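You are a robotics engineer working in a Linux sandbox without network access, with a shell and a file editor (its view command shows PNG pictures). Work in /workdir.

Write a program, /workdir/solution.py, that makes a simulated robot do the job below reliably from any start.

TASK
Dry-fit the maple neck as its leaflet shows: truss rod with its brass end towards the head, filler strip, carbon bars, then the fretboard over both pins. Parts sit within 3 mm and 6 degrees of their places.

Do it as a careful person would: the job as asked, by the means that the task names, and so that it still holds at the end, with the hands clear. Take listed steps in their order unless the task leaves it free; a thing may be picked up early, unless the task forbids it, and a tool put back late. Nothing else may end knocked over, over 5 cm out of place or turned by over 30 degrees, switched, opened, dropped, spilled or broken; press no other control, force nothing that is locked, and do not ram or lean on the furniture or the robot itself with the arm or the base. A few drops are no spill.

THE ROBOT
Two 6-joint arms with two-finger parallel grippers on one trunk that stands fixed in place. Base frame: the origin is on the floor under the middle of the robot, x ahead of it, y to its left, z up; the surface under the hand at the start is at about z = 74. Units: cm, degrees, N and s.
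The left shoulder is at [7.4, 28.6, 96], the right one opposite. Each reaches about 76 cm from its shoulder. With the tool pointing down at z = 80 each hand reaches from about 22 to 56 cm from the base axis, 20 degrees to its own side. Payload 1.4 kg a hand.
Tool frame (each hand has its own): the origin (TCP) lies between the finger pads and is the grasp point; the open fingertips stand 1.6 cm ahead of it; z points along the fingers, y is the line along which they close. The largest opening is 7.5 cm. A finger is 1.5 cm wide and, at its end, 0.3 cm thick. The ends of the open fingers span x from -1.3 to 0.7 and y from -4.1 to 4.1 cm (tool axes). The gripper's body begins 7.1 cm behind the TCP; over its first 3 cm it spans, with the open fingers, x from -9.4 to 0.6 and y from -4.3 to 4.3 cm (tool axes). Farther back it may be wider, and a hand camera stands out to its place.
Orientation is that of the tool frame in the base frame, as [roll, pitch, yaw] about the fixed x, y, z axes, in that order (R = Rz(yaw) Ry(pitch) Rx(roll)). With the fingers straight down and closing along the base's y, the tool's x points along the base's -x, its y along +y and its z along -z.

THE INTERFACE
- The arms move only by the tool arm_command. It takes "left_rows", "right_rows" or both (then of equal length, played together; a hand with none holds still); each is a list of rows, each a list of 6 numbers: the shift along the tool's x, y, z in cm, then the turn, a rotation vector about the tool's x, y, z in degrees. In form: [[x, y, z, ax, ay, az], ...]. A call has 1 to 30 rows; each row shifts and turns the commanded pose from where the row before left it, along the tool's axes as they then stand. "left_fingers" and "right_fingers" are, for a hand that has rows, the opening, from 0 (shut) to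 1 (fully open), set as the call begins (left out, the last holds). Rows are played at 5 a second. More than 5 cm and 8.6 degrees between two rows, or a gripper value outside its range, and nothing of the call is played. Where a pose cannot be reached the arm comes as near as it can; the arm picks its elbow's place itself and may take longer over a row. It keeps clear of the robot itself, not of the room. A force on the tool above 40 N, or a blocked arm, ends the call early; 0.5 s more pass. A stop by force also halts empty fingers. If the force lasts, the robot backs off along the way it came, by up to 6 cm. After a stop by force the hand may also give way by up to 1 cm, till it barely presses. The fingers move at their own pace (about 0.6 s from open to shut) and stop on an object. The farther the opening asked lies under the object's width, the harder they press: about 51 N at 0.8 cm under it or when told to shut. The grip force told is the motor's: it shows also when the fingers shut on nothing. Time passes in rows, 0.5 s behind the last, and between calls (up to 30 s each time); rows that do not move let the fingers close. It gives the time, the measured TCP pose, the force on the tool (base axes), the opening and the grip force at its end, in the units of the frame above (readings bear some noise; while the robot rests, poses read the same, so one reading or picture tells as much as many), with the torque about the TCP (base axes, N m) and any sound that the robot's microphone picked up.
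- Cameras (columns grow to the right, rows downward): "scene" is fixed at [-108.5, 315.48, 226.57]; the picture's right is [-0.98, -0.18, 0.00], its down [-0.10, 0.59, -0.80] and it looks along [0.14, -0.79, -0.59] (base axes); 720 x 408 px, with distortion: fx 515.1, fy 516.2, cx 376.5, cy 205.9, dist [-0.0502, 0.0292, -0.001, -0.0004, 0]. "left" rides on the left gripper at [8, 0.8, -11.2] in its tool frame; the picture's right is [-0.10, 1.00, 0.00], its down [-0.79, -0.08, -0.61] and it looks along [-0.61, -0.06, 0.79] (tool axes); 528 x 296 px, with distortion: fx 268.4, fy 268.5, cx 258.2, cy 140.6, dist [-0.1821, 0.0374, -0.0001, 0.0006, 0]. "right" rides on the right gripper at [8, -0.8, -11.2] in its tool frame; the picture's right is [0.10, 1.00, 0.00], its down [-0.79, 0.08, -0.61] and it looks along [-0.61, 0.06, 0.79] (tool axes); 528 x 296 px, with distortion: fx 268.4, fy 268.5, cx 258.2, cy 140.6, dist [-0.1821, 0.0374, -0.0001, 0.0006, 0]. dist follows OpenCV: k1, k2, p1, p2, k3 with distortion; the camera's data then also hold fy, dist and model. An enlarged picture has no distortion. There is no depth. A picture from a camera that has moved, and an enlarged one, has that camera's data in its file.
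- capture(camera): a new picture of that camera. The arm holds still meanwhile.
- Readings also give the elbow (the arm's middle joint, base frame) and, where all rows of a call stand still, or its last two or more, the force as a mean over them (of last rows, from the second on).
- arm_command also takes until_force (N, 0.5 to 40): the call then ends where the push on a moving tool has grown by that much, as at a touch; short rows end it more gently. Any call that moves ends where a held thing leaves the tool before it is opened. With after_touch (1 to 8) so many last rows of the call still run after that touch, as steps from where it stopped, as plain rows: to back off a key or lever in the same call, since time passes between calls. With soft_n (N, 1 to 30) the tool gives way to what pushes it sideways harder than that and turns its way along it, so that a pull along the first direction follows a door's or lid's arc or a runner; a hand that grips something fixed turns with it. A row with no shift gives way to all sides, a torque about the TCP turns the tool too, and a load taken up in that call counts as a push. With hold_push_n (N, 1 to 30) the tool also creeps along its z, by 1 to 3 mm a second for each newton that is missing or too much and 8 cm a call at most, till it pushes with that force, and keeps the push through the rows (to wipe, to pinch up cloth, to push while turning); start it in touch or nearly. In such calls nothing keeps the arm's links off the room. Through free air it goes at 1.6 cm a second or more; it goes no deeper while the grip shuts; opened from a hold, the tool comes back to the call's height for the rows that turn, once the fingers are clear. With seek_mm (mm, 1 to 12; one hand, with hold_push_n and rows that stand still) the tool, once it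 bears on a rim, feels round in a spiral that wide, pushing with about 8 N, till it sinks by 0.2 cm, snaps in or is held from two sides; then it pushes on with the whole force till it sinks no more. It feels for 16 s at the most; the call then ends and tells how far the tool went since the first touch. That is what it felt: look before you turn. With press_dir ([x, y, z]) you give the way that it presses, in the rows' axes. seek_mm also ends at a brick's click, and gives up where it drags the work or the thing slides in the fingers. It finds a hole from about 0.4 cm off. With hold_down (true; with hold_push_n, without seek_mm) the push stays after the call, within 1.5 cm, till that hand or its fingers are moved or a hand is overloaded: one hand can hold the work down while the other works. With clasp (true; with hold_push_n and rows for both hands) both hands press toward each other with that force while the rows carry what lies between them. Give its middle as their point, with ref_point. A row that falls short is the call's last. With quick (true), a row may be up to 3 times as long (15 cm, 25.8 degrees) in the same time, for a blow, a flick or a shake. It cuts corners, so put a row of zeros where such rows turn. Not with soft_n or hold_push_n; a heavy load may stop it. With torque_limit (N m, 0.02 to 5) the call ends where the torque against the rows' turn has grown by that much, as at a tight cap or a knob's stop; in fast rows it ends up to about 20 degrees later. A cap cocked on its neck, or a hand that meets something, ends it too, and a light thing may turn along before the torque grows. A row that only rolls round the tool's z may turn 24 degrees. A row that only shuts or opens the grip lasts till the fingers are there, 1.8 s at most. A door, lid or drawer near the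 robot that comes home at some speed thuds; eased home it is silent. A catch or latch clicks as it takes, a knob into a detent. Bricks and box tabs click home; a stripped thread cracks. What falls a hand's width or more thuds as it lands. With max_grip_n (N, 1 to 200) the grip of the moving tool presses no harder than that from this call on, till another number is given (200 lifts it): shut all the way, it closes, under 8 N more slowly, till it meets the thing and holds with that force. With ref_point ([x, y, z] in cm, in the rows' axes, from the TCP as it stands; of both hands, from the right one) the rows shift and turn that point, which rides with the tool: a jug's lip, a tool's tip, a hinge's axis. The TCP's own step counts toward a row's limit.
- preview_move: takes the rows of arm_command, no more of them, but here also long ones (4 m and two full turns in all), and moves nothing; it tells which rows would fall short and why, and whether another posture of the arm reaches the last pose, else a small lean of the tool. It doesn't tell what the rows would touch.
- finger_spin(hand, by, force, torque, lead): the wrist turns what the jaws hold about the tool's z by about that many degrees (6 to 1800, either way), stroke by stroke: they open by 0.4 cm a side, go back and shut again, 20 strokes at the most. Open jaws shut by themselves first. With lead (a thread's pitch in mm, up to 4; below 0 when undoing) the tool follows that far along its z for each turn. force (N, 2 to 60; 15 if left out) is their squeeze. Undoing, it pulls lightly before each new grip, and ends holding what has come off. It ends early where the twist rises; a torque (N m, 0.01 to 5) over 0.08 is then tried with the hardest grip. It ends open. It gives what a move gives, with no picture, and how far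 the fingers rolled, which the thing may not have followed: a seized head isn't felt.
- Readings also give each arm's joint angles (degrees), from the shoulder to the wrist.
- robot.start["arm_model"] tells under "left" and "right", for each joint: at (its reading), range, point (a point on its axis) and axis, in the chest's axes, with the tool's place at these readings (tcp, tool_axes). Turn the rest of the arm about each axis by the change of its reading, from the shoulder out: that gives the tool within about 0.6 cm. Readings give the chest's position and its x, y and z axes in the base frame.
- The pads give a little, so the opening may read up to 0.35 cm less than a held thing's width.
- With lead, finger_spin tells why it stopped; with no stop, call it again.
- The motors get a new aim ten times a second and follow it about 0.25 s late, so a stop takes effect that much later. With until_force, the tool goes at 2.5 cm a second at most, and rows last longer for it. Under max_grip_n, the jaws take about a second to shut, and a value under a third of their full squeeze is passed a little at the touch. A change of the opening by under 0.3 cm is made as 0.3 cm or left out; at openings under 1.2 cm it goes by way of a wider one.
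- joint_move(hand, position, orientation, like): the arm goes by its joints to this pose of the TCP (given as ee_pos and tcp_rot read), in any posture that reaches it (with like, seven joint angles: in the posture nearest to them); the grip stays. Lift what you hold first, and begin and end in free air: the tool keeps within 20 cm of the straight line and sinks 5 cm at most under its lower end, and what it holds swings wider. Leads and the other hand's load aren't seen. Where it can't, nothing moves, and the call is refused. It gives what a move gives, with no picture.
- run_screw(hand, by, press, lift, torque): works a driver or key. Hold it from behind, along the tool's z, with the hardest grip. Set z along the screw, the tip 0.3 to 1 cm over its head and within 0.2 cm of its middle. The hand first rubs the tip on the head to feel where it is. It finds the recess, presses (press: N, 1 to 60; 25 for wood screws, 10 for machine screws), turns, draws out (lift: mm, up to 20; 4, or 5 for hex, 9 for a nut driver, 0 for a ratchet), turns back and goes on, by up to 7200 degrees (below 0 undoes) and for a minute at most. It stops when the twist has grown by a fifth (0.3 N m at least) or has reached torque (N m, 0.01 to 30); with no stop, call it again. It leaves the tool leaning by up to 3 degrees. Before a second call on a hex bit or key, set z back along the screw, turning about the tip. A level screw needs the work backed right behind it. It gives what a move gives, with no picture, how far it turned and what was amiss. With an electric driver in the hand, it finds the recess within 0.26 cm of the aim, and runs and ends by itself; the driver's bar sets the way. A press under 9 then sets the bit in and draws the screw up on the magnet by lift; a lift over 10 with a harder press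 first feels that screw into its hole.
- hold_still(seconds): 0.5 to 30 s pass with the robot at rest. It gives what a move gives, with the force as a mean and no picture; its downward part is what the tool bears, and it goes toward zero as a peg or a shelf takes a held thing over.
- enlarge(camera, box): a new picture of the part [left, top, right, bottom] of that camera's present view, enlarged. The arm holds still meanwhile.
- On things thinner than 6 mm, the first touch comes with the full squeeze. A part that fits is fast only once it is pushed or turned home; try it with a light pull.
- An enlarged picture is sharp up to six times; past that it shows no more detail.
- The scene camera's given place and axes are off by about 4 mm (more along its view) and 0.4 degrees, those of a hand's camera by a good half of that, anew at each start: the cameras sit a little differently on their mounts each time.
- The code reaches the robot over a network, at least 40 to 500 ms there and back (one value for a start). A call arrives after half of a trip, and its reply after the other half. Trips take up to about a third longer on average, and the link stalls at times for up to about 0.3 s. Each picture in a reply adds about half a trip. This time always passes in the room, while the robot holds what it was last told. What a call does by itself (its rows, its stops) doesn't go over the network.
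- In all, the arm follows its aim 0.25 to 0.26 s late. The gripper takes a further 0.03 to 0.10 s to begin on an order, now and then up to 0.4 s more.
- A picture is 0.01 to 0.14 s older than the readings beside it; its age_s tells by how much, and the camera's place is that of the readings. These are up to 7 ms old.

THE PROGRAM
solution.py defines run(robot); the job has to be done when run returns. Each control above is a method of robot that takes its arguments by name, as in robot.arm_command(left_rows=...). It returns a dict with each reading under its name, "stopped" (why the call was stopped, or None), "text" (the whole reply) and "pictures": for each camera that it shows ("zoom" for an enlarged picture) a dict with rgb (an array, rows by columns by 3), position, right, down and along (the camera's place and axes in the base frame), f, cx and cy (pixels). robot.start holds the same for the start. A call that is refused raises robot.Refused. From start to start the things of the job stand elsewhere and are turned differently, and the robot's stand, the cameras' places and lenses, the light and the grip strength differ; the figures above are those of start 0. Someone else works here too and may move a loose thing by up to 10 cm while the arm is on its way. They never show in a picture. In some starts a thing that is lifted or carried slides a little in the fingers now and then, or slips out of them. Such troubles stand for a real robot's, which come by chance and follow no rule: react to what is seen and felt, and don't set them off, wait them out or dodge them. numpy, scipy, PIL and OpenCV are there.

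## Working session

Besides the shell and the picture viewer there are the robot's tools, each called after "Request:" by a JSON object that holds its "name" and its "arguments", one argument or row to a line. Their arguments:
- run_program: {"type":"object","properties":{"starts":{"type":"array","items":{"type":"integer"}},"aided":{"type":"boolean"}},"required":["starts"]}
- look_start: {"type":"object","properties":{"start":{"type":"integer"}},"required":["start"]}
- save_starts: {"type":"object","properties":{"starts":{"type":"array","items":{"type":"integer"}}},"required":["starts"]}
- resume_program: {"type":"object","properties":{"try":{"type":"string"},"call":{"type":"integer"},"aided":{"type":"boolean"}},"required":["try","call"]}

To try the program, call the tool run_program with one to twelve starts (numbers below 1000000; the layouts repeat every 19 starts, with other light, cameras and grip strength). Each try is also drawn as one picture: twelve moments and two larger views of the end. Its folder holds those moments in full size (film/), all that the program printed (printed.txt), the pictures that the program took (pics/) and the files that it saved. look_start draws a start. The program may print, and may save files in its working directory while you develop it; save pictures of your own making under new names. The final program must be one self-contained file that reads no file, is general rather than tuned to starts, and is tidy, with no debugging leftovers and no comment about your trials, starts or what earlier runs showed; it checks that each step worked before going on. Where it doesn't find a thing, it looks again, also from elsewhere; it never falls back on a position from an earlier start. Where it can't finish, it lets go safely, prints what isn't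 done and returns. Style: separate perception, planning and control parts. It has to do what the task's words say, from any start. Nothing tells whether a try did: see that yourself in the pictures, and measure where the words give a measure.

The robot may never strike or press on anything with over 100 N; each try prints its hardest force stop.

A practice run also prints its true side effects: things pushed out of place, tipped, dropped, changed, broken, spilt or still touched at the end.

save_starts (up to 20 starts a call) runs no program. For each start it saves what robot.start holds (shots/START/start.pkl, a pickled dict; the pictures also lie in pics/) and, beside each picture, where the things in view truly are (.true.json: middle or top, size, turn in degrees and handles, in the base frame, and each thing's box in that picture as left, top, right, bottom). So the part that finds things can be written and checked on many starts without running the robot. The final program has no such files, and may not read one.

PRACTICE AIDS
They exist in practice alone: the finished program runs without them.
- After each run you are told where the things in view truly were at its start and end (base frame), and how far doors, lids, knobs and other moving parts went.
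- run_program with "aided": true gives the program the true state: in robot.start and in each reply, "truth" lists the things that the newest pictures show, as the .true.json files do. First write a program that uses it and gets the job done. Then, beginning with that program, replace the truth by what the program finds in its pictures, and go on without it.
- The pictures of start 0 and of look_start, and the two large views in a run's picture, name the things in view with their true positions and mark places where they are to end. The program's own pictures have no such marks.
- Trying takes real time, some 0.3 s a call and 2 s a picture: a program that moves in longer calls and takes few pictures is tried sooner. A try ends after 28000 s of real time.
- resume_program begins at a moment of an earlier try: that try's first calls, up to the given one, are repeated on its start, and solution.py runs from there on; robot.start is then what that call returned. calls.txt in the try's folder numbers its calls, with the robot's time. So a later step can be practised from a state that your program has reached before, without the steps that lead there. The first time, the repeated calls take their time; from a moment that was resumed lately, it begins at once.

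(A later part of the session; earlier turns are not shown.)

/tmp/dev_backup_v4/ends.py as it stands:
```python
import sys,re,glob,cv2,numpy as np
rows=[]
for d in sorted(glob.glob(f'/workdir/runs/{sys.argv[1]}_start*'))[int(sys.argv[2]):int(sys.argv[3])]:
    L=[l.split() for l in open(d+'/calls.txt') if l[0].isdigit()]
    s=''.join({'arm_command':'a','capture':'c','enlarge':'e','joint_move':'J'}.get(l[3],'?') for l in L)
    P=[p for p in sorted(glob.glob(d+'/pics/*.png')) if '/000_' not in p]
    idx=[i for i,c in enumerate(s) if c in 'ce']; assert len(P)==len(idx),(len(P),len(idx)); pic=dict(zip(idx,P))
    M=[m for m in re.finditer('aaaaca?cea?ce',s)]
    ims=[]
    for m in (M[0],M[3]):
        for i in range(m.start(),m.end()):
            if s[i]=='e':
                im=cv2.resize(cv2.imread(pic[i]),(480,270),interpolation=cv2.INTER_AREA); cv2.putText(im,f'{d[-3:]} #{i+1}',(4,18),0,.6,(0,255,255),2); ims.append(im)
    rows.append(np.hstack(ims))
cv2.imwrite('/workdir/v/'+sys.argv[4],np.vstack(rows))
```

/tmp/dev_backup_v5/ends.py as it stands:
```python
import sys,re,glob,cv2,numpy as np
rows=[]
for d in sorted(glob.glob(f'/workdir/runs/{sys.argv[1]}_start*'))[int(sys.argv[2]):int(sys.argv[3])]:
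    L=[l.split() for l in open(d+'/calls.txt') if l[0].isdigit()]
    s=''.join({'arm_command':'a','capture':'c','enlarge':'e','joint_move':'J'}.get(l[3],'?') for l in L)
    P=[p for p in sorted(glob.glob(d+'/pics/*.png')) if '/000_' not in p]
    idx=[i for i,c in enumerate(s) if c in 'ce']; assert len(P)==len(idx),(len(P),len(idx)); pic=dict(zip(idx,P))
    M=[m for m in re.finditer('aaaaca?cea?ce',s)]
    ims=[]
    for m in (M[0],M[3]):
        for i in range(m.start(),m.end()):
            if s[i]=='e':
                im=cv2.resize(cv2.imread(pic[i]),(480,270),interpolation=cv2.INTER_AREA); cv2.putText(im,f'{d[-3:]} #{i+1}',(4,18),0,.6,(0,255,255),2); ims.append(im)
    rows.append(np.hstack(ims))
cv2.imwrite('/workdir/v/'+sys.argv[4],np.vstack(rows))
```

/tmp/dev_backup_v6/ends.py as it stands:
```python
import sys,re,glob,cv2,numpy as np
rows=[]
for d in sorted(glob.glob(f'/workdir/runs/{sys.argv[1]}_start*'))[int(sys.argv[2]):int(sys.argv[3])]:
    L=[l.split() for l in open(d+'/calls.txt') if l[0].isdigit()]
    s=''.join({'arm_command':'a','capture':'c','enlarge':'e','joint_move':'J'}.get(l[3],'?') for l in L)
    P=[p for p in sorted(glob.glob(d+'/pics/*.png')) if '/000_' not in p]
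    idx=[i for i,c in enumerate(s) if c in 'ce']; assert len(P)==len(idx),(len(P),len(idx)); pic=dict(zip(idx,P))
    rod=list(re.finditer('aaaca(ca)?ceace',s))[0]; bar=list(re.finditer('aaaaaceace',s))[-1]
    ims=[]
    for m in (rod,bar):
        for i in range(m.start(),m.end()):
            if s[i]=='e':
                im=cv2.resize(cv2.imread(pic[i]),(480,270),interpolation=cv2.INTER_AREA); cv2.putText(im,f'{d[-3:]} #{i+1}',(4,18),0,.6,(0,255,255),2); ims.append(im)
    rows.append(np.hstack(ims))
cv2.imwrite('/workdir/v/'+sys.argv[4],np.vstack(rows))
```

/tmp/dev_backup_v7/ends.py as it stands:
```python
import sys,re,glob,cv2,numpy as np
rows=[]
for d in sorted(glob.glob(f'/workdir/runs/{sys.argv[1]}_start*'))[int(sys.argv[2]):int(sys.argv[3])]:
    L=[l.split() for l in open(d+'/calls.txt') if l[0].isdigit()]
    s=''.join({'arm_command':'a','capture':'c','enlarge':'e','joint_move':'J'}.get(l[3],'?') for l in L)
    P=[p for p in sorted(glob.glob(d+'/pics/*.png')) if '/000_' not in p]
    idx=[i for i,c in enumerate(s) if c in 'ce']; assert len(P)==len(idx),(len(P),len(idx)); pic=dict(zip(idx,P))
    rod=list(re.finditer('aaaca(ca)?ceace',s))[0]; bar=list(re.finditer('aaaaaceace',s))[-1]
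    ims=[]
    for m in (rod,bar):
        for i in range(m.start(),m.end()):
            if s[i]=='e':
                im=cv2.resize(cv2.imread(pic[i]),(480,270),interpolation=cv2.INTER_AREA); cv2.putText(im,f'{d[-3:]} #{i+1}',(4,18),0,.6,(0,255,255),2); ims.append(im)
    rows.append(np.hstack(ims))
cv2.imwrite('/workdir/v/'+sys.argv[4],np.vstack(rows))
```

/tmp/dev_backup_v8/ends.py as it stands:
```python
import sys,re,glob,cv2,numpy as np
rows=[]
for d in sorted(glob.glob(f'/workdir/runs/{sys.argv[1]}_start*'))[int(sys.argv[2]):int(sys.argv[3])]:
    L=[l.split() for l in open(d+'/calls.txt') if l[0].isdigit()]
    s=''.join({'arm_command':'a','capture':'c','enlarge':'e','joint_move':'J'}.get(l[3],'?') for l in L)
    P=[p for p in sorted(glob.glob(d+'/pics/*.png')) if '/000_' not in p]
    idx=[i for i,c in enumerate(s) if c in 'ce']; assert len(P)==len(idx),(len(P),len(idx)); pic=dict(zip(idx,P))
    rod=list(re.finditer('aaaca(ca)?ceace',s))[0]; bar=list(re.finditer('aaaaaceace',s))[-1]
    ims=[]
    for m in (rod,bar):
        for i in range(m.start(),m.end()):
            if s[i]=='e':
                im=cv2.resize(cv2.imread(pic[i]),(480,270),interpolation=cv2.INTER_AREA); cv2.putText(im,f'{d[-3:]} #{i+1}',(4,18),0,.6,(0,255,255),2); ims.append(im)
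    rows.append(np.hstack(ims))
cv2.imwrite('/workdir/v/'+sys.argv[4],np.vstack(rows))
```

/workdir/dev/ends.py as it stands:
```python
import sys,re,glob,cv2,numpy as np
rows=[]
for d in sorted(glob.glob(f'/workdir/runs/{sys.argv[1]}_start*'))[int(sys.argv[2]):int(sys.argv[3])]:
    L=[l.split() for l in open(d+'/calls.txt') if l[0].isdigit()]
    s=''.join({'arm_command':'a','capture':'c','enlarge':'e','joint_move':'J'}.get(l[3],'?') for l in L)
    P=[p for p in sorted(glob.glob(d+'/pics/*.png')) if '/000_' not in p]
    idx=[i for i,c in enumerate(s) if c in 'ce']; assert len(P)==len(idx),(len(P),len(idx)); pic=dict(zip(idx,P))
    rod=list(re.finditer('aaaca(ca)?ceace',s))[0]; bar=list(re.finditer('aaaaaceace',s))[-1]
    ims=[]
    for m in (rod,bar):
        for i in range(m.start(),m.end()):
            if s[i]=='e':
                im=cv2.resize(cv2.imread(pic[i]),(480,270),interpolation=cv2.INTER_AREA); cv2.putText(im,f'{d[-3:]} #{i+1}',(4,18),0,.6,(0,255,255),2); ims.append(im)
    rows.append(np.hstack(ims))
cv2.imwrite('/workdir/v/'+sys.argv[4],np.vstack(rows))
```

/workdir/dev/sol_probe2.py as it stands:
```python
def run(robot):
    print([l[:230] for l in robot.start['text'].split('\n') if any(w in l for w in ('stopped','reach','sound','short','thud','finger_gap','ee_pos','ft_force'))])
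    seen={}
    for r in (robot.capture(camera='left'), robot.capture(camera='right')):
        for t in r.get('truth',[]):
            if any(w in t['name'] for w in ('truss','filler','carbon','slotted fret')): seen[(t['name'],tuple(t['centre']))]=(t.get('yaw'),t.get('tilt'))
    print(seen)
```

Request:
{"name": "resume_program", "arguments": {
  "try": "070_start313",
  "call": 336,
  "aided": true
}}

```text
start 313: the program ran to its end; ended at 524 s after 2 calls; force stops 0; side effects: none; picture: runs/074_start313/film.png
truly, at the start (base frame, cm): truss rod middle [40.9, 3.7, 75.7], turned -87.0 degrees; mahogany filler strip middle [34.9, 3.4, 75.5], turned -87.0 degrees; carbon bar middle [37.9, 3.5, 75.7], turned -87.0 degrees; carbon bar middle [44.0, 3.0, 75.7], turned -87.0 degrees; slotted fretboard middle [64.7, 0.8, 75.5], turned -91.0 degrees; strip rest middle [39.4, 4.0, 74.7], turned -87.0 degrees; tuner bushing middle [36.5, 35.5, 75.6], turned -5.0 degrees; tuner bushing middle [36.5, 38.7, 75.6], turned -22.0 degrees; tuner bushing middle [36.5, 41.9, 75.6], turned -39.0 degrees; bushing block middle [36.5, 43.5, 74.8], turned -90.0 degrees; tuner bushing middle [36.5, 45.1, 75.6], turned -56.0 degrees; slotted bone nut middle [41.8, 43.5, 74.5], turned -86.0 degrees; fretboard rest middle [64.7, 0.8, 74.6], turned -91.0 degrees; tuner bushing middle [36.5, 48.3, 75.6], turned -73.0 degrees; tuner bushing middle [36.5, 51.5, 75.6], turned -90.0 degrees
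truly, at the end (base frame, cm): carbon bar middle [55.4, -0.1, 76.9], turned -90.0 degrees; slotted fretboard middle [52.7, -2.0, 78.0], turned -89.0 degrees; fretboard rest middle [64.7, 0.8, 74.6], turned -90.0 degrees; strip rest middle [38.9, 4.0, 74.7], turned -87.0 degrees; neck leaflet middle [80.8, 8.6, 87.3], turned -88.0 degrees
['left_ee_pos: [53.38, -0.73, 84.94]', 'left_ft_force: [1.1, 0.1, -0.9]', 'left_finger_gap: 0.0', 'right_ee_pos: [49.36, -24.55, 88.03]', 'right_ft_force: [0.2, -0.5, 0.4]', 'right_finger_gap: 7.5', 'stopped in row 9 (left hand): the held thing left the tool; the commanded pose is now the measured one']
{('truss rod', (54.0, -1.1, 76.3)): (-90.0, 0), ('mahogany filler strip', (54.0, 0.0, 77.1)): (-90.0, 0), ('carbon bar', (52.6, -0.1, 76.9)): (-90.0, 0), ('carbon bar', (55.4, -0.1, 76.9)): (-90.0, 0), ('slotted fretboard', (52.7, -2.0, 78.0)): (-89.0, 1)}
```

Request:
{"name": "resume_program", "arguments": {
  "try": "070_start313",
  "call": 427,
  "aided": true
}}

```text
start 313: the program ran to its end; ended at 684 s after 2 calls; force stops 0; side effects: none; picture: runs/075_start313/film.png
truly, at the start (base frame, cm): truss rod middle [40.9, 3.7, 75.7], turned -87.0 degrees; mahogany filler strip middle [34.9, 3.4, 75.5], turned -87.0 degrees; carbon bar middle [37.9, 3.5, 75.7], turned -87.0 degrees; carbon bar middle [44.0, 3.0, 75.7], turned -87.0 degrees; slotted fretboard middle [64.7, 0.8, 75.5], turned -91.0 degrees; strip rest middle [39.4, 4.0, 74.7], turned -87.0 degrees; tuner bushing middle [36.5, 35.5, 75.6], turned -5.0 degrees; tuner bushing middle [36.5, 38.7, 75.6], turned -22.0 degrees; tuner bushing middle [36.5, 41.9, 75.6], turned -39.0 degrees; bushing block middle [36.5, 43.5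, 74.8], turned -90.0 degrees; tuner bushing middle [36.5, 45.1, 75.6], turned -56.0 degrees; slotted bone nut middle [41.8, 43.5, 74.5], turned -86.0 degrees; fretboard rest middle [64.7, 0.8, 74.6], turned -91.0 degrees; tuner bushing middle [36.5, 48.3, 75.6], turned -73.0 degrees; tuner bushing middle [36.5, 51.5, 75.6], turned -90.0 degrees
truly, at the end (base frame, cm): slotted fretboard middle [54.0, 0.0, 77.7], turned -90.0 degrees; tuner bushing middle [36.5, 35.5, 75.6], turned -5.0 degrees; tuner bushing middle [36.5, 38.7, 75.6], turned -22.0 degrees; tuner bushing middle [36.5, 41.9, 75.6], turned -39.0 degrees; bushing block middle [36.5, 43.5, 74.8], turned -90.0 degrees; tuner bushing middle [36.5, 45.1, 75.6], turned -56.0 degrees; slotted bone nut middle [41.8, 43.5, 74.5], turned -86.0 degrees; tuner bushing middle [36.5, 48.3, 75.6], turned -73.0 degrees; tuner bushing middle [36.5, 51.5, 75.6], turned -90.0 degrees; strip rest middle [38.9, 4.0, 74.7], turned -87.0 degrees; gold tuner middle [38.6, 58.5, 76.0], turned -90.0 degrees; gold tuner middle [38.6, 64.4, 76.0], turned -95.0 degrees
['left_ee_pos: [28.4, 27.56, 97.09]', 'left_ft_force: [3.6, -0.6, -0.1]', 'left_finger_gap: 7.5', 'right_ee_pos: [28.52, -28.69, 98.39]', 'right_ft_force: [2.1, 0.0, 0.7]', 'right_finger_gap: 7.47']
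{('slotted fretboard', (54.0, 0.0, 77.7)): (-90.0, 0)}
```

```bash
cd /workdir; cp dev/final_v4.txt solution.py
```

```text
(no output)
```

```bash
cd /workdir; cmp solution.py dev/final_v4.txt && echo same
```

```text
same
```

Request:
{"name": "run_program", "arguments": {
  "starts": [324,325,326,327,328,329,330,343,346,348,349,350]
}}

```text
start 324: the program ran to its end; ended at 407 s after 328 calls; force stops 0; side effects: none; picture: runs/076_start324/film.png
truly, at the start (base frame, cm): truss rod middle [31.2, -19.8, 75.7], turned -137.0 degrees; mahogany filler strip middle [27.1, -15.4, 75.5], turned -137.0 degrees; carbon bar middle [29.1, -17.7, 75.7], turned -137.0 degrees; carbon bar middle [32.6, -22.6, 75.7], turned -137.0 degrees; slotted fretboard middle [44.4, -41.7, 75.5], turned -135.0 degrees; strip rest middle [30.4, -18.5, 74.7], turned -137.0 degrees; fretboard rest middle [44.4, -41.7, 74.6], turned -135.0 degrees; tuner bushing middle [50.9, 6.4, 75.6], turned -50.0 degrees; neck leaflet middle [57.5, -50.6, 87.3], turned -134.0 degrees; tuner bushing middle [53.2, 8.6, 75.6], turned -67.0 degrees; tuner bushing middle [55.4, 10.9, 75.6], turned -84.0 degrees; bushing block middle [56.6, 12.0, 74.8], turned -135.0 degrees; tuner bushing middle [57.7, 13.2, 75.6], turned -101.0 degrees; slotted bone nut middle [60.3, 8.3, 74.5], turned -131.0 degrees; tuner bushing middle [60.0, 15.4, 75.6], turned -118.0 degrees; tuner bushing middle [62.2, 17.7, 75.6], turned -135.0 degrees
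truly, at the end (base frame, cm): slotted fretboard middle [38.2, -31.1, 77.7], turned -135.0 degrees; strip rest middle [30.4, -18.5, 74.7], turned -137.0 degrees; fretboard rest middle [44.4, -41.7, 74.6], turned -135.0 degrees; tuner bushing middle [50.9, 6.4, 75.6], turned -50.0 degrees; tuner bushing middle [53.2, 8.6, 75.6], turned -67.0 degrees; neck leaflet middle [57.5, -50.6, 87.3], turned -134.0 degrees; tuner bushing middle [55.4, 10.9, 75.6], turned -84.0 degrees; tuner bushing middle [57.7, 13.2, 75.6], turned -101.0 degrees; bushing block middle [56.6, 12.0, 74.8], turned -135.0 degrees; tuner bushing middle [60.0, 15.4, 75.6], turned -118.0 degrees; tuner bushing middle [62.2, 17.7, 75.6], turned -135.0 degrees

start 325: the program ran to its end; ended at 375 s after 313 calls; force stops 0; side effects: none; picture: runs/076_start325/film.png
truly, at the start (base frame, cm): truss rod middle [35.5, -12.4, 75.7], turned -91.0 degrees; mahogany filler strip middle [29.5, -12.2, 75.5], turned -91.0 degrees; carbon bar middle [32.5, -12.4, 75.7], turned -91.0 degrees; carbon bar middle [38.5, -13.2, 75.7], turned -91.0 degrees; slotted fretboard middle [59.7, -13.9, 75.5], turned -92.0 degrees; strip rest middle [34.0, -12.0, 74.7], turned -91.0 degrees; tuner bushing middle [31.5, 25.5, 75.6], turned -5.0 degrees; tuner bushing middle [31.5, 28.7, 75.6], turned -22.0 degrees; tuner bushing middle [31.5, 31.9, 75.6], turned -39.0 degrees; bushing block middle [31.5, 33.5, 74.8], turned -90.0 degrees; tuner bushing middle [31.5, 35.1, 75.6], turned -56.0 degrees; slotted bone nut middle [36.8, 33.5, 74.5], turned -86.0 degrees; fretboard rest middle [59.7, -13.9, 74.6], turned -92.0 degrees; tuner bushing middle [31.5, 38.3, 75.6], turned -73.0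 degrees
truly, at the end (base frame, cm): slotted fretboard middle [49.1, -10.0, 77.7], turned -90.0 degrees; bushing block middle [31.5, 33.5, 74.8], turned -90.0 degrees; strip rest middle [34.1, -12.0, 74.7], turned -91.0 degrees; fretboard rest middle [59.7, -13.9, 74.6], turned -92.0 degrees

start 326: the program ran to its end; ended at 690 s after 423 calls; force stops 0; side effects: none; picture: runs/076_start326/film.png
truly, at the start (base frame, cm): truss rod middle [34.9, -8.9, 75.7], turned -95.0 degrees; mahogany filler strip middle [29.0, -8.3, 75.5], turned -95.0 degrees; carbon bar middle [32.0, -8.7, 75.7], turned -95.0 degrees; carbon bar middle [37.8, -10.1, 75.7], turned -95.0 degrees; slotted fretboard middle [59.4, -8.1, 75.5], turned -90.0 degrees; strip rest middle [33.5, -8.4, 74.7], turned -95.0 degrees; tuner bushing middle [31.5, 30.5, 75.6], turned -5.0 degrees; tuner bushing middle [31.5, 33.7, 75.6], turned -22.0 degrees; fretboard rest middle [59.4, -8.1, 74.6], turned -90.0 degrees; tuner bushing middle [31.5, 36.9, 75.6], turned -39.0 degrees; bushing block middle [31.5, 38.5, 74.8], turned -90.0 degrees; tuner bushing middle [31.5, 40.1, 75.6], turned -56.0 degrees; slotted bone nut middle [36.8, 38.5, 74.5], turned -86.0 degrees; tuner bushing middle [31.5, 43.3, 75.6], turned -73.0 degrees
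truly, at the end (base frame, cm): slotted fretboard middle [49.0, -5.0, 77.7], turned -90.0 degrees; bushing block middle [31.5, 38.5, 74.8], turned -90.0 degrees; strip rest middle [33.1, -8.5, 74.7], turned -95.0 degrees; fretboard rest middle [59.3, -8.1, 74.6], turned -90.0 degrees

start 327: the program ran to its end; ended at 509 s after 318 calls; force stops 0; side effects: none; picture: runs/076_start327/film.png
truly, at the start (base frame, cm): truss rod middle [39.5, -3.1, 75.7], turned -40.0 degrees; mahogany filler strip middle [35.6, -7.7, 75.5], turned -40.0 degrees; carbon bar middle [37.6, -5.5, 75.7], turned -40.0 degrees; carbon bar middle [42.0, -1.4, 75.7], turned -40.0 degrees; slotted fretboard middle [46.4, 25.8, 75.5], turned -48.0 degrees; strip rest middle [38.2, -4.1, 74.7], turned -40.0 degrees; fretboard rest middle [46.4, 25.8, 74.6], turned -48.0 degrees; neck leaflet middle [61.3, 33.3, 87.3], turned -44.0 degrees
truly, at the end (base frame, cm): slotted fretboard middle [38.2, 17.0, 77.7], turned -45.0 degrees; fretboard rest middle [46.4, 25.8, 74.6], turned -48.0 degrees; strip rest middle [38.3, -4.0, 74.7], turned -40.0 degrees; neck leaflet middle [61.3, 33.3, 87.3], turned -44.0 degrees; bushing block middle [-4.9, 35.4, 74.8], turned -45.0 degrees

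start 328: the program ran to its end; ended at 514 s after 408 calls; force stops 0; side effects: none; picture: runs/076_start328/film.png
truly, at the start (base frame, cm): truss rod middle [40.7, -17.2, 75.7], turned -83.0 degrees; mahogany filler strip middle [34.7, -17.9, 75.5], turned -83.0 degrees; carbon bar middle [37.7, -17.6, 75.7], turned -83.0 degrees; carbon bar middle [43.8, -17.6, 75.7], turned -83.0 degrees; slotted fretboard middle [65.0, -15.0, 75.5], turned -91.0 degrees; strip rest middle [39.2, -17.0, 74.7], turned -83.0 degrees; tuner bushing middle [36.5, 25.5, 75.6], turned -5.0 degrees; tuner bushing middle [36.5, 28.7, 75.6], turned -22.0 degrees; tuner bushing middle [36.5, 31.9, 75.6], turned -39.0 degrees; bushing block middle [36.5, 33.5, 74.8], turned -90.0 degrees; tuner bushing middle [36.5, 35.1, 75.6], turned -56.0 degrees; slotted bone nut middle [41.8, 33.5, 74.5], turned -86.0 degrees; fretboard rest middle [65.0, -15.0, 74.6], turned -91.0 degrees; tuner bushing middle [36.5, 38.3, 75.6], turned -73.0 degrees
truly, at the end (base frame, cm): slotted fretboard middle [54.1, -10.0, 77.7], turned -90.0 degrees; tuner bushing middle [36.5, 25.5, 75.6], turned -5.0 degrees; bushing block middle [36.5, 33.5, 74.8], turned -90.0 degrees; strip rest middle [38.8, -17.0, 74.7], turned -83.0 degrees; slotted bone nut middle [41.8, 33.5, 74.5], turned -86.0 degrees; gold tuner middle [38.6, 48.5, 76.0], turned -90.0 degrees; gold tuner middle [38.6, 54.4, 76.0], turned -95.0 degrees; gold tuner middle [38.7, 59.8, 76.0], turned -78.0 degrees

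start 329: the program ran to its end; ended at 386 s after 296 calls; force stops 0; side effects: none; picture: runs/076_start329/film.png
truly, at the start (base frame, cm): truss rod middle [41.4, 0.8, 75.7], turned -40.0 degrees; mahogany filler strip middle [37.6, -3.8, 75.5], turned -40.0 degrees; carbon bar middle [39.6, -1.5, 75.7], turned -40.0 degrees; carbon bar middle [44.0, 2.6, 75.7], turned -40.0 degrees; slotted fretboard middle [53.3, 23.5, 75.5], turned -45.0 degrees; strip rest middle [40.2, -0.1, 74.7], turned -40.0 degrees; fretboard rest middle [53.3, 23.5, 74.6], turned -45.0 degrees; bushing block middle [2.1, 35.4, 74.8], turned -45.0 degrees; neck leaflet middle [61.7, 38.8, 87.3], turned -46.0 degrees
truly, at the end (base frame, cm): slotted fretboard middle [45.3, 16.9, 77.7], turned -45.0 degrees; bushing block middle [2.1, 35.4, 74.8], turned -45.0 degrees; fretboard rest middle [53.3, 23.5, 74.6], turned -45.0 degrees; strip rest middle [40.2, -0.2, 74.7], turned -40.0 degrees; neck leaflet middle [61.7, 38.8, 87.3], turned -46.0 degrees

start 330: the program ran to its end; ended at 368 s after 308 calls; force stops 0; side effects: none; picture: runs/076_start330/film.png
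truly, at the start (base frame, cm): truss rod middle [40.5, 3.9, 75.7], turned -51.0 degrees; mahogany filler strip middle [35.9, 0.1, 75.5], turned -51.0 degrees; carbon bar middle [38.3, 2.0, 75.7], turned -51.0 degrees; carbon bar middle [43.4, 5.2, 75.7], turned -51.0 degrees; slotted fretboard middle [56.4, 21.9, 75.5], turned -45.0 degrees; strip rest middle [39.2, 3.2, 74.7], turned -51.0 degrees; fretboard rest middle [56.4, 21.9, 74.6], turned -45.0 degrees; neck leaflet middle [63.7, 39.3, 87.3], turned -44.0 degrees; bushing block middle [2.1, 35.4, 74.8], turned -45.0 degrees
truly, at the end (base frame, cm): slotted fretboard middle [45.3, 17.0, 77.7], turned -45.0 degrees; bushing block middle [2.1, 35.4, 74.8], turned -45.0 degrees; strip rest middle [39.2, 3.2, 74.7], turned -51.0 degrees; fretboard rest middle [56.4, 21.9, 74.6], turned -45.0 degrees; neck leaflet middle [63.7, 39.3, 87.3], turned -44.0 degrees; gold tuner middle [-7.0, 47.4, 76.0], turned -45.0 degrees

start 343: the program ran to its end; ended at 582 s after 352 calls; force stops 0; side effects: none; picture: runs/076_start343/film.png
truly, at the start (base frame, cm): truss rod middle [31.2, -19.8, 75.7], turned -137.0 degrees; mahogany filler strip middle [27.1, -15.4, 75.5], turned -137.0 degrees; carbon bar middle [29.1, -17.7, 75.7], turned -137.0 degrees; carbon bar middle [32.6, -22.6, 75.7], turned -137.0 degrees; slotted fretboard middle [44.4, -41.7, 75.5], turned -135.0 degrees; fretboard rest middle [44.4, -41.7, 74.6], turned -135.0 degrees; strip rest middle [30.4, -18.5, 74.7], turned -137.0 degrees; neck leaflet middle [57.5, -50.6, 87.3], turned -134.0 degrees; tuner bushing middle [50.9, 6.4, 75.6], turned -50.0 degrees; tuner bushing middle [53.2, 8.6,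 75.6], turned -67.0 degrees; tuner bushing middle [55.4, 10.9, 75.6], turned -84.0 degrees; bushing block middle [56.6, 12.0, 74.8], turned -135.0 degrees; tuner bushing middle [57.7, 13.2, 75.6], turned -101.0 degrees; slotted bone nut middle [60.3, 8.3, 74.5], turned -131.0 degrees; tuner bushing middle [60.0, 15.4, 75.6], turned -118.0 degrees; tuner bushing middle [62.2, 17.7, 75.6], turned -135.0 degrees
truly, at the end (base frame, cm): slotted fretboard middle [38.1, -31.1, 77.7], turned -135.0 degrees; strip rest middle [30.3, -18.4, 74.7], turned -136.0 degrees; fretboard rest middle [44.4, -41.7, 74.6], turned -135.0 degrees; tuner bushing middle [50.9, 6.4, 75.6], turned -50.0 degrees; neck leaflet middle [57.5, -50.6, 87.3], turned -134.0 degrees; tuner bushing middle [53.2, 8.6, 75.6], turned -67.0 degrees; tuner bushing middle [55.4, 10.9, 75.6], turned -84.0 degrees; tuner bushing middle [57.7, 13.2, 75.6], turned -101.0 degrees; bushing block middle [56.6, 12.0, 74.8], turned -135.0 degrees; tuner bushing middle [60.0, 15.4, 75.6], turned -118.0 degrees; tuner bushing middle [62.2, 17.7, 75.6], turned -135.0 degrees

start 346: the program ran to its end; ended at 391 s after 323 calls; force stops 0; side effects: none; picture: runs/076_start346/film.png
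truly, at the start (base frame, cm): truss rod middle [39.5, -3.1, 75.7], turned -40.0 degrees; mahogany filler strip middle [35.6, -7.7, 75.5], turned -40.0 degrees; carbon bar middle [37.6, -5.5, 75.7], turned -40.0 degrees; carbon bar middle [42.0, -1.4, 75.7], turned -40.0 degrees; slotted fretboard middle [46.4, 25.8, 75.5], turned -48.0 degrees; strip rest middle [38.2, -4.1, 74.7], turned -40.0 degrees; fretboard rest middle [46.4, 25.8, 74.6], turned -48.0 degrees; neck leaflet middle [61.3, 33.3, 87.3], turned -44.0 degrees
truly, at the end (base frame, cm): slotted fretboard middle [38.2, 17.0, 77.7], turned -45.0 degrees; fretboard rest middle [46.4, 25.8, 74.6], turned -48.0 degrees; strip rest middle [38.2, -4.1, 74.7], turned -40.0 degrees; neck leaflet middle [61.3, 33.3, 87.3], turned -44.0 degrees; bushing block middle [-4.9, 35.4, 74.8], turned -45.0 degrees

start 348: the program ran to its end; ended at 374 s after 321 calls; force stops 0; side effects: none; picture: runs/076_start348/film.png
truly, at the start (base frame, cm): truss rod middle [41.4, 0.8, 75.7], turned -40.0 degrees; mahogany filler strip middle [37.6, -3.8, 75.5], turned -40.0 degrees; carbon bar middle [39.6, -1.5, 75.7], turned -40.0 degrees; carbon bar middle [44.0, 2.6, 75.7], turned -40.0 degrees; slotted fretboard middle [53.3, 23.5, 75.5], turned -45.0 degrees; fretboard rest middle [53.3, 23.5, 74.6], turned -45.0 degrees; strip rest middle [40.2, -0.1, 74.7], turned -40.0 degrees; neck leaflet middle [61.7, 38.8, 87.3], turned -46.0 degrees; bushing block middle [2.1, 35.4, 74.8], turned -45.0 degrees
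truly, at the end (base frame, cm): slotted fretboard middle [45.3, 16.9, 77.7], turned -45.0 degrees; bushing block middle [2.1, 35.4, 74.8], turned -45.0 degrees; fretboard rest middle [53.3, 23.5, 74.6], turned -45.0 degrees; strip rest middle [40.2, -0.2, 74.7], turned -40.0 degrees; neck leaflet middle [61.7, 38.8, 87.3], turned -46.0 degrees

start 349: the program ran to its end; ended at 438 s after 307 calls; force stops 0; side effects: none; picture: runs/076_start349/film.png
truly, at the start (base frame, cm): truss rod middle [40.5, 3.9, 75.7], turned -51.0 degrees; mahogany filler strip middle [35.9, 0.1, 75.5], turned -51.0 degrees; carbon bar middle [38.3, 2.0, 75.7], turned -51.0 degrees; carbon bar middle [43.4, 5.2, 75.7], turned -51.0 degrees; slotted fretboard middle [56.4, 21.9, 75.5], turned -45.0 degrees; strip rest middle [39.2, 3.2, 74.7], turned -51.0 degrees; fretboard rest middle [56.4, 21.9, 74.6], turned -45.0 degrees; bushing block middle [2.1, 35.4, 74.8], turned -45.0 degrees
truly, at the end (base frame, cm): slotted fretboard middle [45.3, 17.0, 77.7], turned -45.0 degrees; bushing block middle [2.1, 35.4, 74.8], turned -45.0 degrees; strip rest middle [39.1, 3.2, 74.7], turned -51.0 degrees; fretboard rest middle [56.4, 21.9, 74.6], turned -45.0 degrees; neck leaflet middle [63.7, 39.3, 87.3], turned -44.0 degrees; gold tuner middle [-7.0, 47.4, 76.0], turned -45.0 degrees

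start 350: the program ran to its end; ended at 763 s after 518 calls; force stops 0; side effects: none; picture: runs/076_start350/film.png
truly, at the start (base frame, cm): truss rod middle [41.7, -13.0, 75.7], turned -93.0 degrees; mahogany filler strip middle [35.7, -12.6, 75.5], turned -93.0 degrees; carbon bar middle [38.7, -12.9, 75.7], turned -93.0 degrees; carbon bar middle [44.7, -14.0, 75.7], turned -93.0 degrees; slotted fretboard middle [65.1, -10.8, 75.5], turned -88.0 degrees; strip rest middle [40.2, -12.5, 74.7], turned -93.0 degrees; tuner bushing middle [36.5, 35.5, 75.6], turned -5.0 degrees; tuner bushing middle [36.5, 38.7, 75.6], turned -22.0 degrees; tuner bushing middle [36.5, 41.9, 75.6], turned -39.0 degrees
truly, at the end (base frame, cm): slotted fretboard middle [54.0, -0.1, 77.7], turned -90.0 degrees; bushing block middle [36.5, 43.5, 74.8], turned -90.0 degrees; strip rest middle [39.8, -12.5, 74.7], turned -93.0 degrees
```

```bash
cd /workdir; rm -f v/e?.png; for d in runs/076_*/; do echo -n "$d $(wc -c < $d/printed.txt); "; done; echo; grep joint_move runs/076_*/calls.txt; python3 dev/ends.py 076 0 6 e1.png; python3 dev/ends.py 076 6 12 e2.png; python3 - <<'EOF'
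import cv2
for n in ('e1','e2'):
    im=cv2.imread(f'/workdir/v/{n}.png'); cv2.imwrite(f'/workdir/v/{n}.png',cv2.resize(im,None,fx=.75,fy=.75,interpolation=cv2.INTER_AREA))
EOF
```

```text
runs/076_start324/ 0; runs/076_start325/ 0; runs/076_start326/ 0; runs/076_start327/ 0; runs/076_start328/ 0; runs/076_start329/ 0; runs/076_start330/ 0; runs/076_start343/ 0; runs/076_start346/ 0; runs/076_start348/ 0; runs/076_start349/ 0; runs/076_start350/ 0; 
runs/076_start328/calls.txt:124 156.2 s joint_move
runs/076_start343/calls.txt:276 437.2 s joint_move
runs/076_start350/calls.txt:301 422.0 s joint_move
```

View /workdir/v/e1.png

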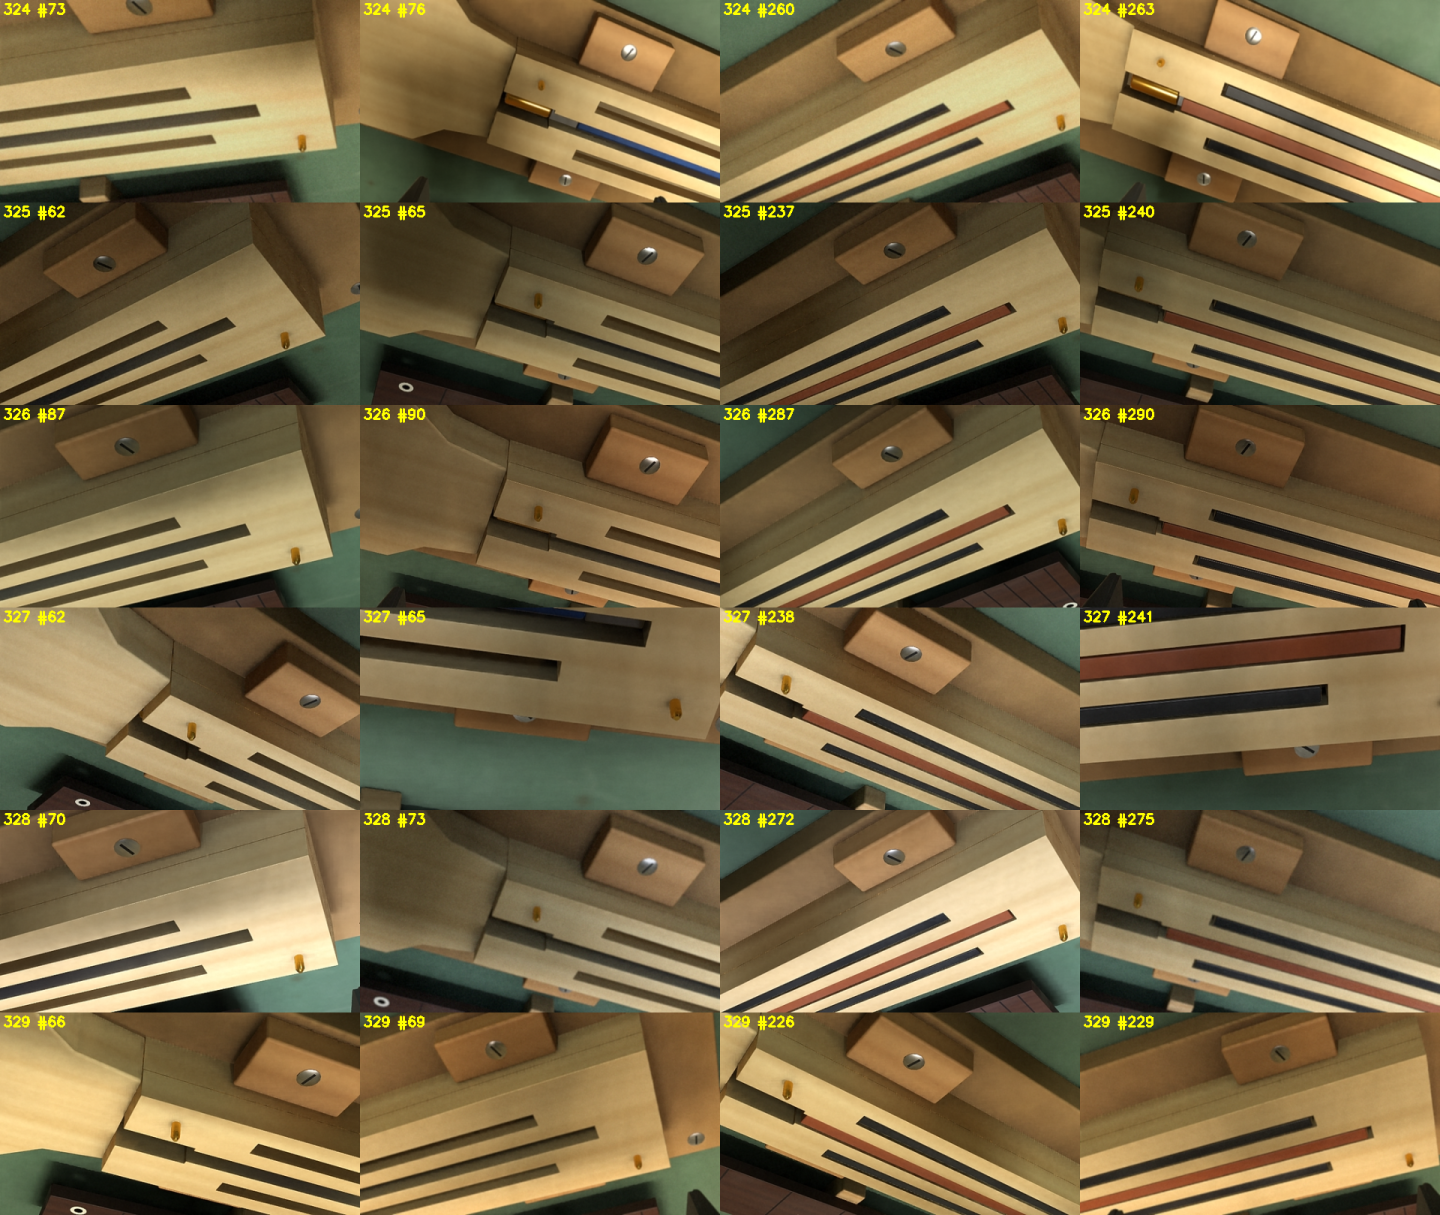

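View /workdir/v/e2.png

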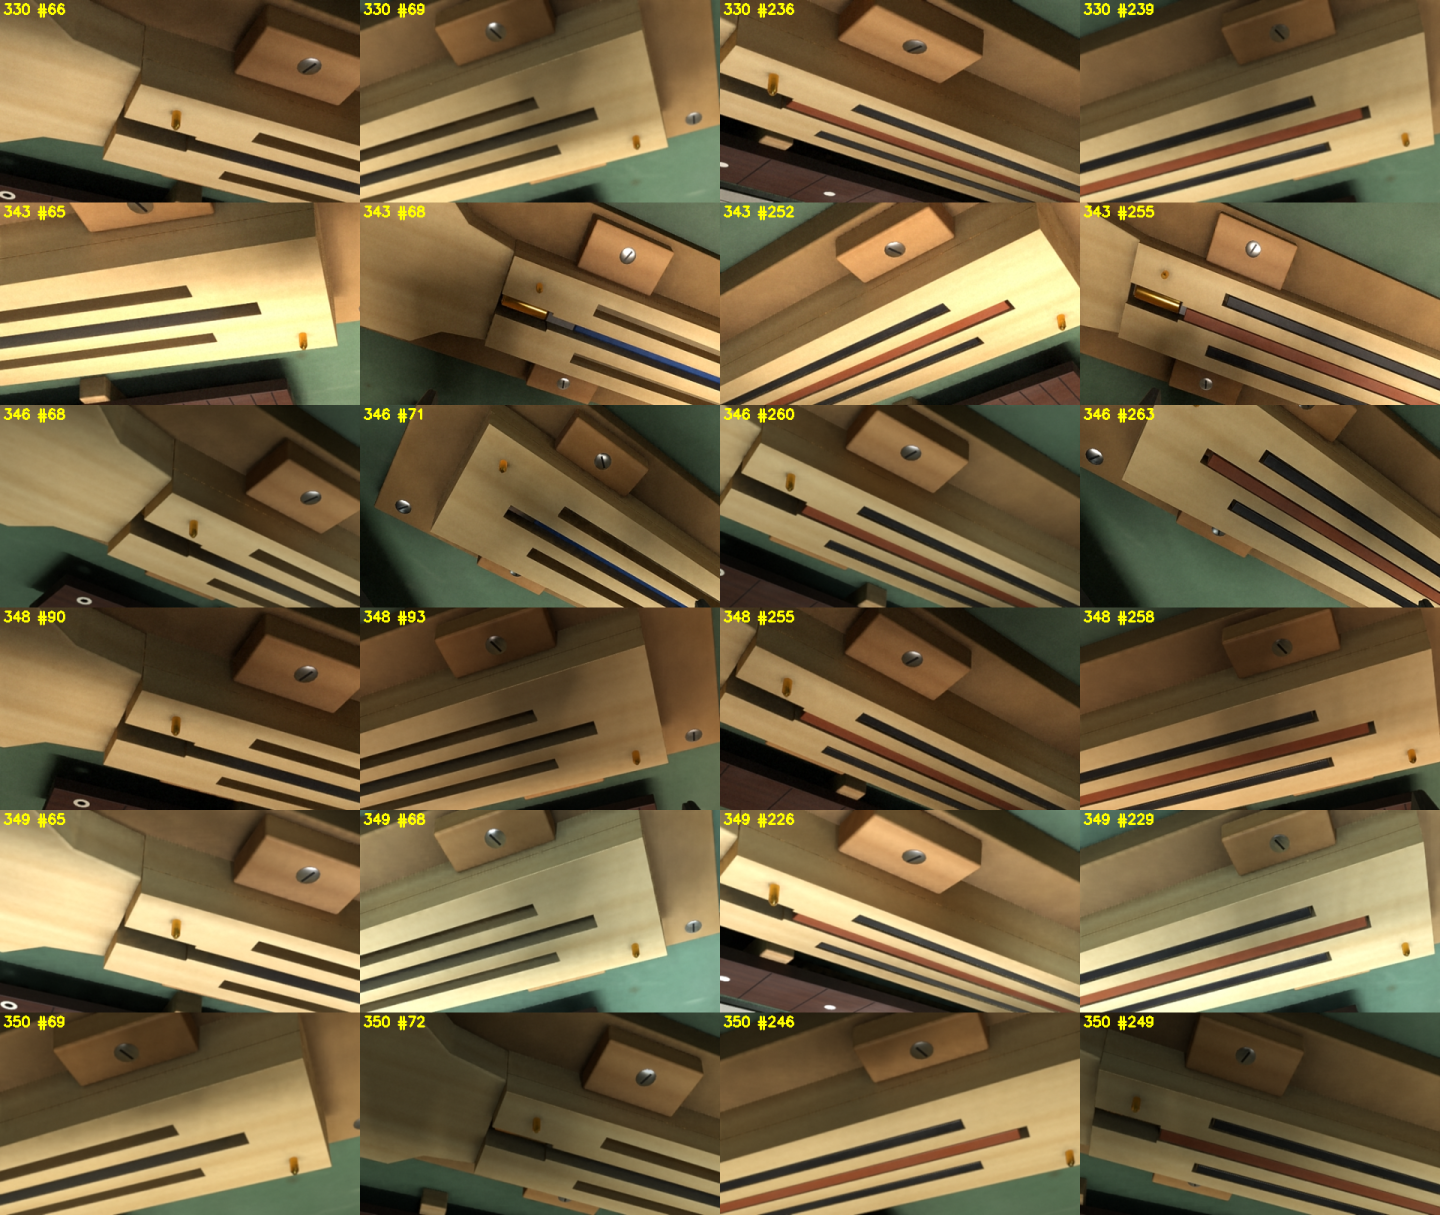

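```bash
cd /workdir; cp dev/sol_probe2.py solution.py; python3 - <<'EOF'
import glob,re
for d in sorted(glob.glob('/workdir/runs/07[06]_start*')):
    L=[l.split() for l in open(d+'/calls.txt') if l[0].isdigit()]
    s=''.join({'arm_command':'a','capture':'c','enlarge':'e','joint_move':'J'}.get(l[3],'?') for l in L)
    bar=list(re.finditer('aaaaaceace',s))[-1]
    # examine = three views each with two zooms, then two end views
    print(d[-3:],len(s),'board stage',len(s)-bar.end(),'examines at',[m.start()+1 for m in re.finditer('acee?acee?acee?acea',s)],'J',[m.start()+1 for m in re.finditer('J',s)])
EOF
```

```text
312 426 board stage 135 examines at [] J []
313 428 board stage 184 examines at [344] J [337, 428]
314 309 board stage 60 examines at [] J []
315 431 board stage 84 examines at [] J []
316 337 board stage 75 examines at [] J []
317 353 board stage 89 examines at [] J []
318 334 board stage 69 examines at [] J []
319 310 board stage 60 examines at [] J []
320 335 board stage 89 examines at [] J []
321 531 board stage 132 examines at [38, 269] J [29, 256]
322 477 board stage 199 examines at [341] J [334]
323 301 board stage 67 examines at [] J []
324 328 board stage 65 examines at [] J []
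325 313 board stage 73 examines at [] J []
326 423 board stage 133 examines at [] J []
327 318 board stage 77 examines at [] J []
328 408 board stage 133 examines at [] J [124]
329 296 board stage 67 examines at [] J []
330 308 board stage 69 examines at [] J []
343 352 board stage 97 examines at [283] J [276]
346 323 board stage 60 examines at [] J []
348 321 board stage 63 examines at [] J []
349 307 board stage 78 examines at [] J []
350 518 board stage 269 examines at [310, 360] J [301]
```

Request:
{"name": "resume_program", "arguments": {
  "try": "076_start328",
  "call": 123,
  "aided": true
}}

```text
start 328: the program ran to its end; ended at 156 s after 2 calls; force stops 0; side effects: none; picture: runs/077_start328/film.png
truly, at the start (base frame, cm): truss rod middle [40.7, -17.2, 75.7], turned -83.0 degrees; mahogany filler strip middle [34.7, -17.9, 75.5], turned -83.0 degrees; carbon bar middle [37.7, -17.6, 75.7], turned -83.0 degrees; carbon bar middle [43.8, -17.6, 75.7], turned -83.0 degrees; slotted fretboard middle [65.0, -15.0, 75.5], turned -91.0 degrees; strip rest middle [39.2, -17.0, 74.7], turned -83.0 degrees; tuner bushing middle [36.5, 25.5, 75.6], turned -5.0 degrees; tuner bushing middle [36.5, 28.7, 75.6], turned -22.0 degrees; tuner bushing middle [36.5, 31.9, 75.6], turned -39.0 degrees; bushing block middle [36.5, 33.5, 74.8], turned -90.0 degrees; tuner bushing middle [36.5, 35.1, 75.6], turned -56.0 degrees; slotted bone nut middle [41.8, 33.5, 74.5], turned -86.0 degrees; fretboard rest middle [65.0, -15.0, 74.6], turned -91.0 degrees; tuner bushing middle [36.5, 38.3, 75.6], turned -73.0 degrees
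truly, at the end (base frame, cm): truss rod middle [54.0, -11.2, 76.3], turned -90.0 degrees; mahogany filler strip middle [54.0, -9.8, 77.1], turned -90.0 degrees; carbon bar middle [37.5, -17.6, 75.7], turned -83.0 degrees; carbon bar middle [43.6, -17.7, 75.7], turned -83.0 degrees; slotted fretboard middle [65.0, -15.0, 75.5], turned -91.0 degrees; fretboard rest middle [65.0, -15.0, 74.6], turned -91.0 degrees; strip rest middle [38.9, -17.0, 74.7], turned -83.0 degrees; neck leaflet middle [80.8, -14.6, 87.3], turned -90.0 degrees; bushing block middle [36.5, 33.5, 74.8], turned -90.0 degrees; gold tuner middle [38.6, 48.5, 76.0], turned -90.0 degrees
['left_ee_pos: [48.83, 10.53, 86.92]', 'left_ft_force: [-0.2, 0.3, 0.2]', 'left_finger_gap: 7.5', 'right_ee_pos: [53.91, -10.35, 79.02]', 'right_ft_force: [0.1, -0.3, -0.2]', 'right_finger_gap: 0.0', 'stopped in row 4 (right hand): the held thing left the tool; the commanded pose is now the measured one']
{('truss rod', (54.0, -11.2, 76.3)): (-90.0, 0), ('mahogany filler strip', (54.0, -9.8, 77.1)): (-90.0, 0), ('carbon bar', (37.5, -17.6, 75.7)): (-83.0, 0), ('carbon bar', (43.6, -17.7, 75.7)): (-83.0, 0), ('slotted fretboard', (65.0, -15.0, 75.5)): (-91.0, 0)}
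```

Request:
{"name": "resume_program", "arguments": {
  "try": "076_start343",
  "call": 275,
  "aided": true
}}

```text
start 343: the program ran to its end; ended at 437 s after 2 calls; force stops 0; side effects: none; picture: runs/078_start343/film.png
truly, at the start (base frame, cm): truss rod middle [31.2, -19.8, 75.7], turned -137.0 degrees; mahogany filler strip middle [27.1, -15.4, 75.5], turned -137.0 degrees; carbon bar middle [29.1, -17.7, 75.7], turned -137.0 degrees; carbon bar middle [32.6, -22.6, 75.7], turned -137.0 degrees; slotted fretboard middle [44.4, -41.7, 75.5], turned -135.0 degrees; fretboard rest middle [44.4, -41.7, 74.6], turned -135.0 degrees; strip rest middle [30.4, -18.5, 74.7], turned -137.0 degrees; neck leaflet middle [57.5, -50.6, 87.3], turned -134.0 degrees; tuner bushing middle [50.9, 6.4, 75.6], turned -50.0 degrees; tuner bushing middle [53.2, 8.6, 75.6], turned -67.0 degrees; tuner bushing middle [55.4, 10.9, 75.6], turned -84.0 degrees; bushing block middle [56.6, 12.0, 74.8], turned -135.0 degrees; tuner bushing middle [57.7, 13.2, 75.6], turned -101.0 degrees; slotted bone nut middle [60.3, 8.3, 74.5], turned -131.0 degrees; tuner bushing middle [60.0, 15.4, 75.6], turned -118.0 degrees; tuner bushing middle [62.2, 17.7, 75.6], turned -135.0 degrees
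truly, at the end (base frame, cm): mahogany filler strip middle [38.3, -31.0, 77.1], turned -135.0 degrees; carbon bar middle [37.3, -30.1, 76.9], turned -135.0 degrees; carbon bar middle [39.1, -32.1, 76.9], turned -135.0 degrees; slotted fretboard middle [44.9, -42.0, 75.5], turned -131.0 degrees; fretboard rest middle [44.4, -41.7, 74.6], turned -135.0 degrees; neck leaflet middle [57.5, -50.6, 87.3], turned -134.0 degrees; tuner bushing middle [50.9, 6.4, 75.6], turned -50.0 degrees; tuner bushing middle [53.2, 8.6, 75.6], turned -67.0 degrees; strip rest middle [30.3, -18.4, 74.7], turned -136.0 degrees; tuner bushing middle [55.4, 10.9, 75.6], turned -84.0 degrees; bushing block middle [56.6, 12.0, 74.8], turned -135.0 degrees; tuner bushing middle [57.7, 13.2, 75.6], turned -101.0 degrees; tuner bushing middle [60.0, 15.4, 75.6], turned -118.0 degrees; neck rest middle [89.6, 6.1, 75.0], turned -135.0 degrees
['left_ee_pos: [52.19, -14.51, 89.28]', 'left_ft_force: [1.4, -0.4, 1.0]', 'left_finger_gap: 7.49', 'right_ee_pos: [45.11, -41.1, 82.68]', 'right_ft_force: [1.4, -0.2, -0.1]', 'right_finger_gap: 0.0', 'stopped in row 10 (right hand): the held thing left the tool; the commanded pose is now the measured one']
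{('truss rod', (37.4, -31.9, 76.3)): (-135.0, 0), ('mahogany filler strip', (38.3, -31.0, 77.1)): (-135.0, 0), ('carbon bar', (37.3, -30.1, 76.9)): (-135.0, 0), ('carbon bar', (39.1, -32.1, 76.9)): (-135.0, 0), ('slotted fretboard', (44.9, -42.0, 75.5)): (-131.0, 0)}
```

Request:
{"name": "resume_program", "arguments": {
  "try": "076_start350",
  "call": 300,
  "aided": true
}}

```text
start 350: the program ran to its end; ended at 422 s after 2 calls; force stops 0; side effects: none; picture: runs/079_start350/film.png
truly, at the start (base frame, cm): truss rod middle [41.7, -13.0, 75.7], turned -93.0 degrees; mahogany filler strip middle [35.7, -12.6, 75.5], turned -93.0 degrees; carbon bar middle [38.7, -12.9, 75.7], turned -93.0 degrees; carbon bar middle [44.7, -14.0, 75.7], turned -93.0 degrees; slotted fretboard middle [65.1, -10.8, 75.5], turned -88.0 degrees; strip rest middle [40.2, -12.5, 74.7], turned -93.0 degrees; tuner bushing middle [36.5, 35.5, 75.6], turned -5.0 degrees; tuner bushing middle [36.5, 38.7, 75.6], turned -22.0 degrees; tuner bushing middle [36.5, 41.9, 75.6], turned -39.0 degrees
truly, at the end (base frame, cm): mahogany filler strip middle [54.0, -0.1, 77.1], turned -90.0 degrees; carbon bar middle [55.4, 0.1, 76.9], turned -90.0 degrees; carbon bar middle [52.6, 0.0, 76.9], turned -90.0 degrees; slotted fretboard middle [62.7, -10.9, 75.5], turned -96.0 degrees; fretboard rest middle [65.0, -10.8, 74.6], turned -88.0 degrees; neck leaflet middle [82.0, -5.0, 87.3], turned -91.0 degrees; strip rest middle [39.8, -12.5, 74.7], turned -93.0 degrees; bushing block middle [36.5, 43.5, 74.8], turned -90.0 degrees
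['left_ee_pos: [59.87, 13.28, 84.52]', 'left_ft_force: [-1.0, 0.0, 0.2]', 'left_finger_gap: 7.5', 'right_ee_pos: [63.04, -10.2, 81.86]', 'right_ft_force: [-1.7, -1.5, -0.7]', 'right_finger_gap: 0.0', 'stopped in row 8 (right hand): the held thing left the tool; the commanded pose is now the measured one']
{('truss rod', (54.0, -1.1, 76.3)): (-90.0, 0), ('mahogany filler strip', (54.0, -0.1, 77.1)): (-90.0, 0), ('carbon bar', (55.4, 0.1, 76.9)): (-90.0, 0), ('carbon bar', (52.6, 0.0, 76.9)): (-90.0, 0), ('slotted fretboard', (62.7, -10.9, 75.5)): (-96.0, 0)}
```

```bash
cd /workdir; cp dev/final_v4.txt solution.py
```

```text
(no output)
```

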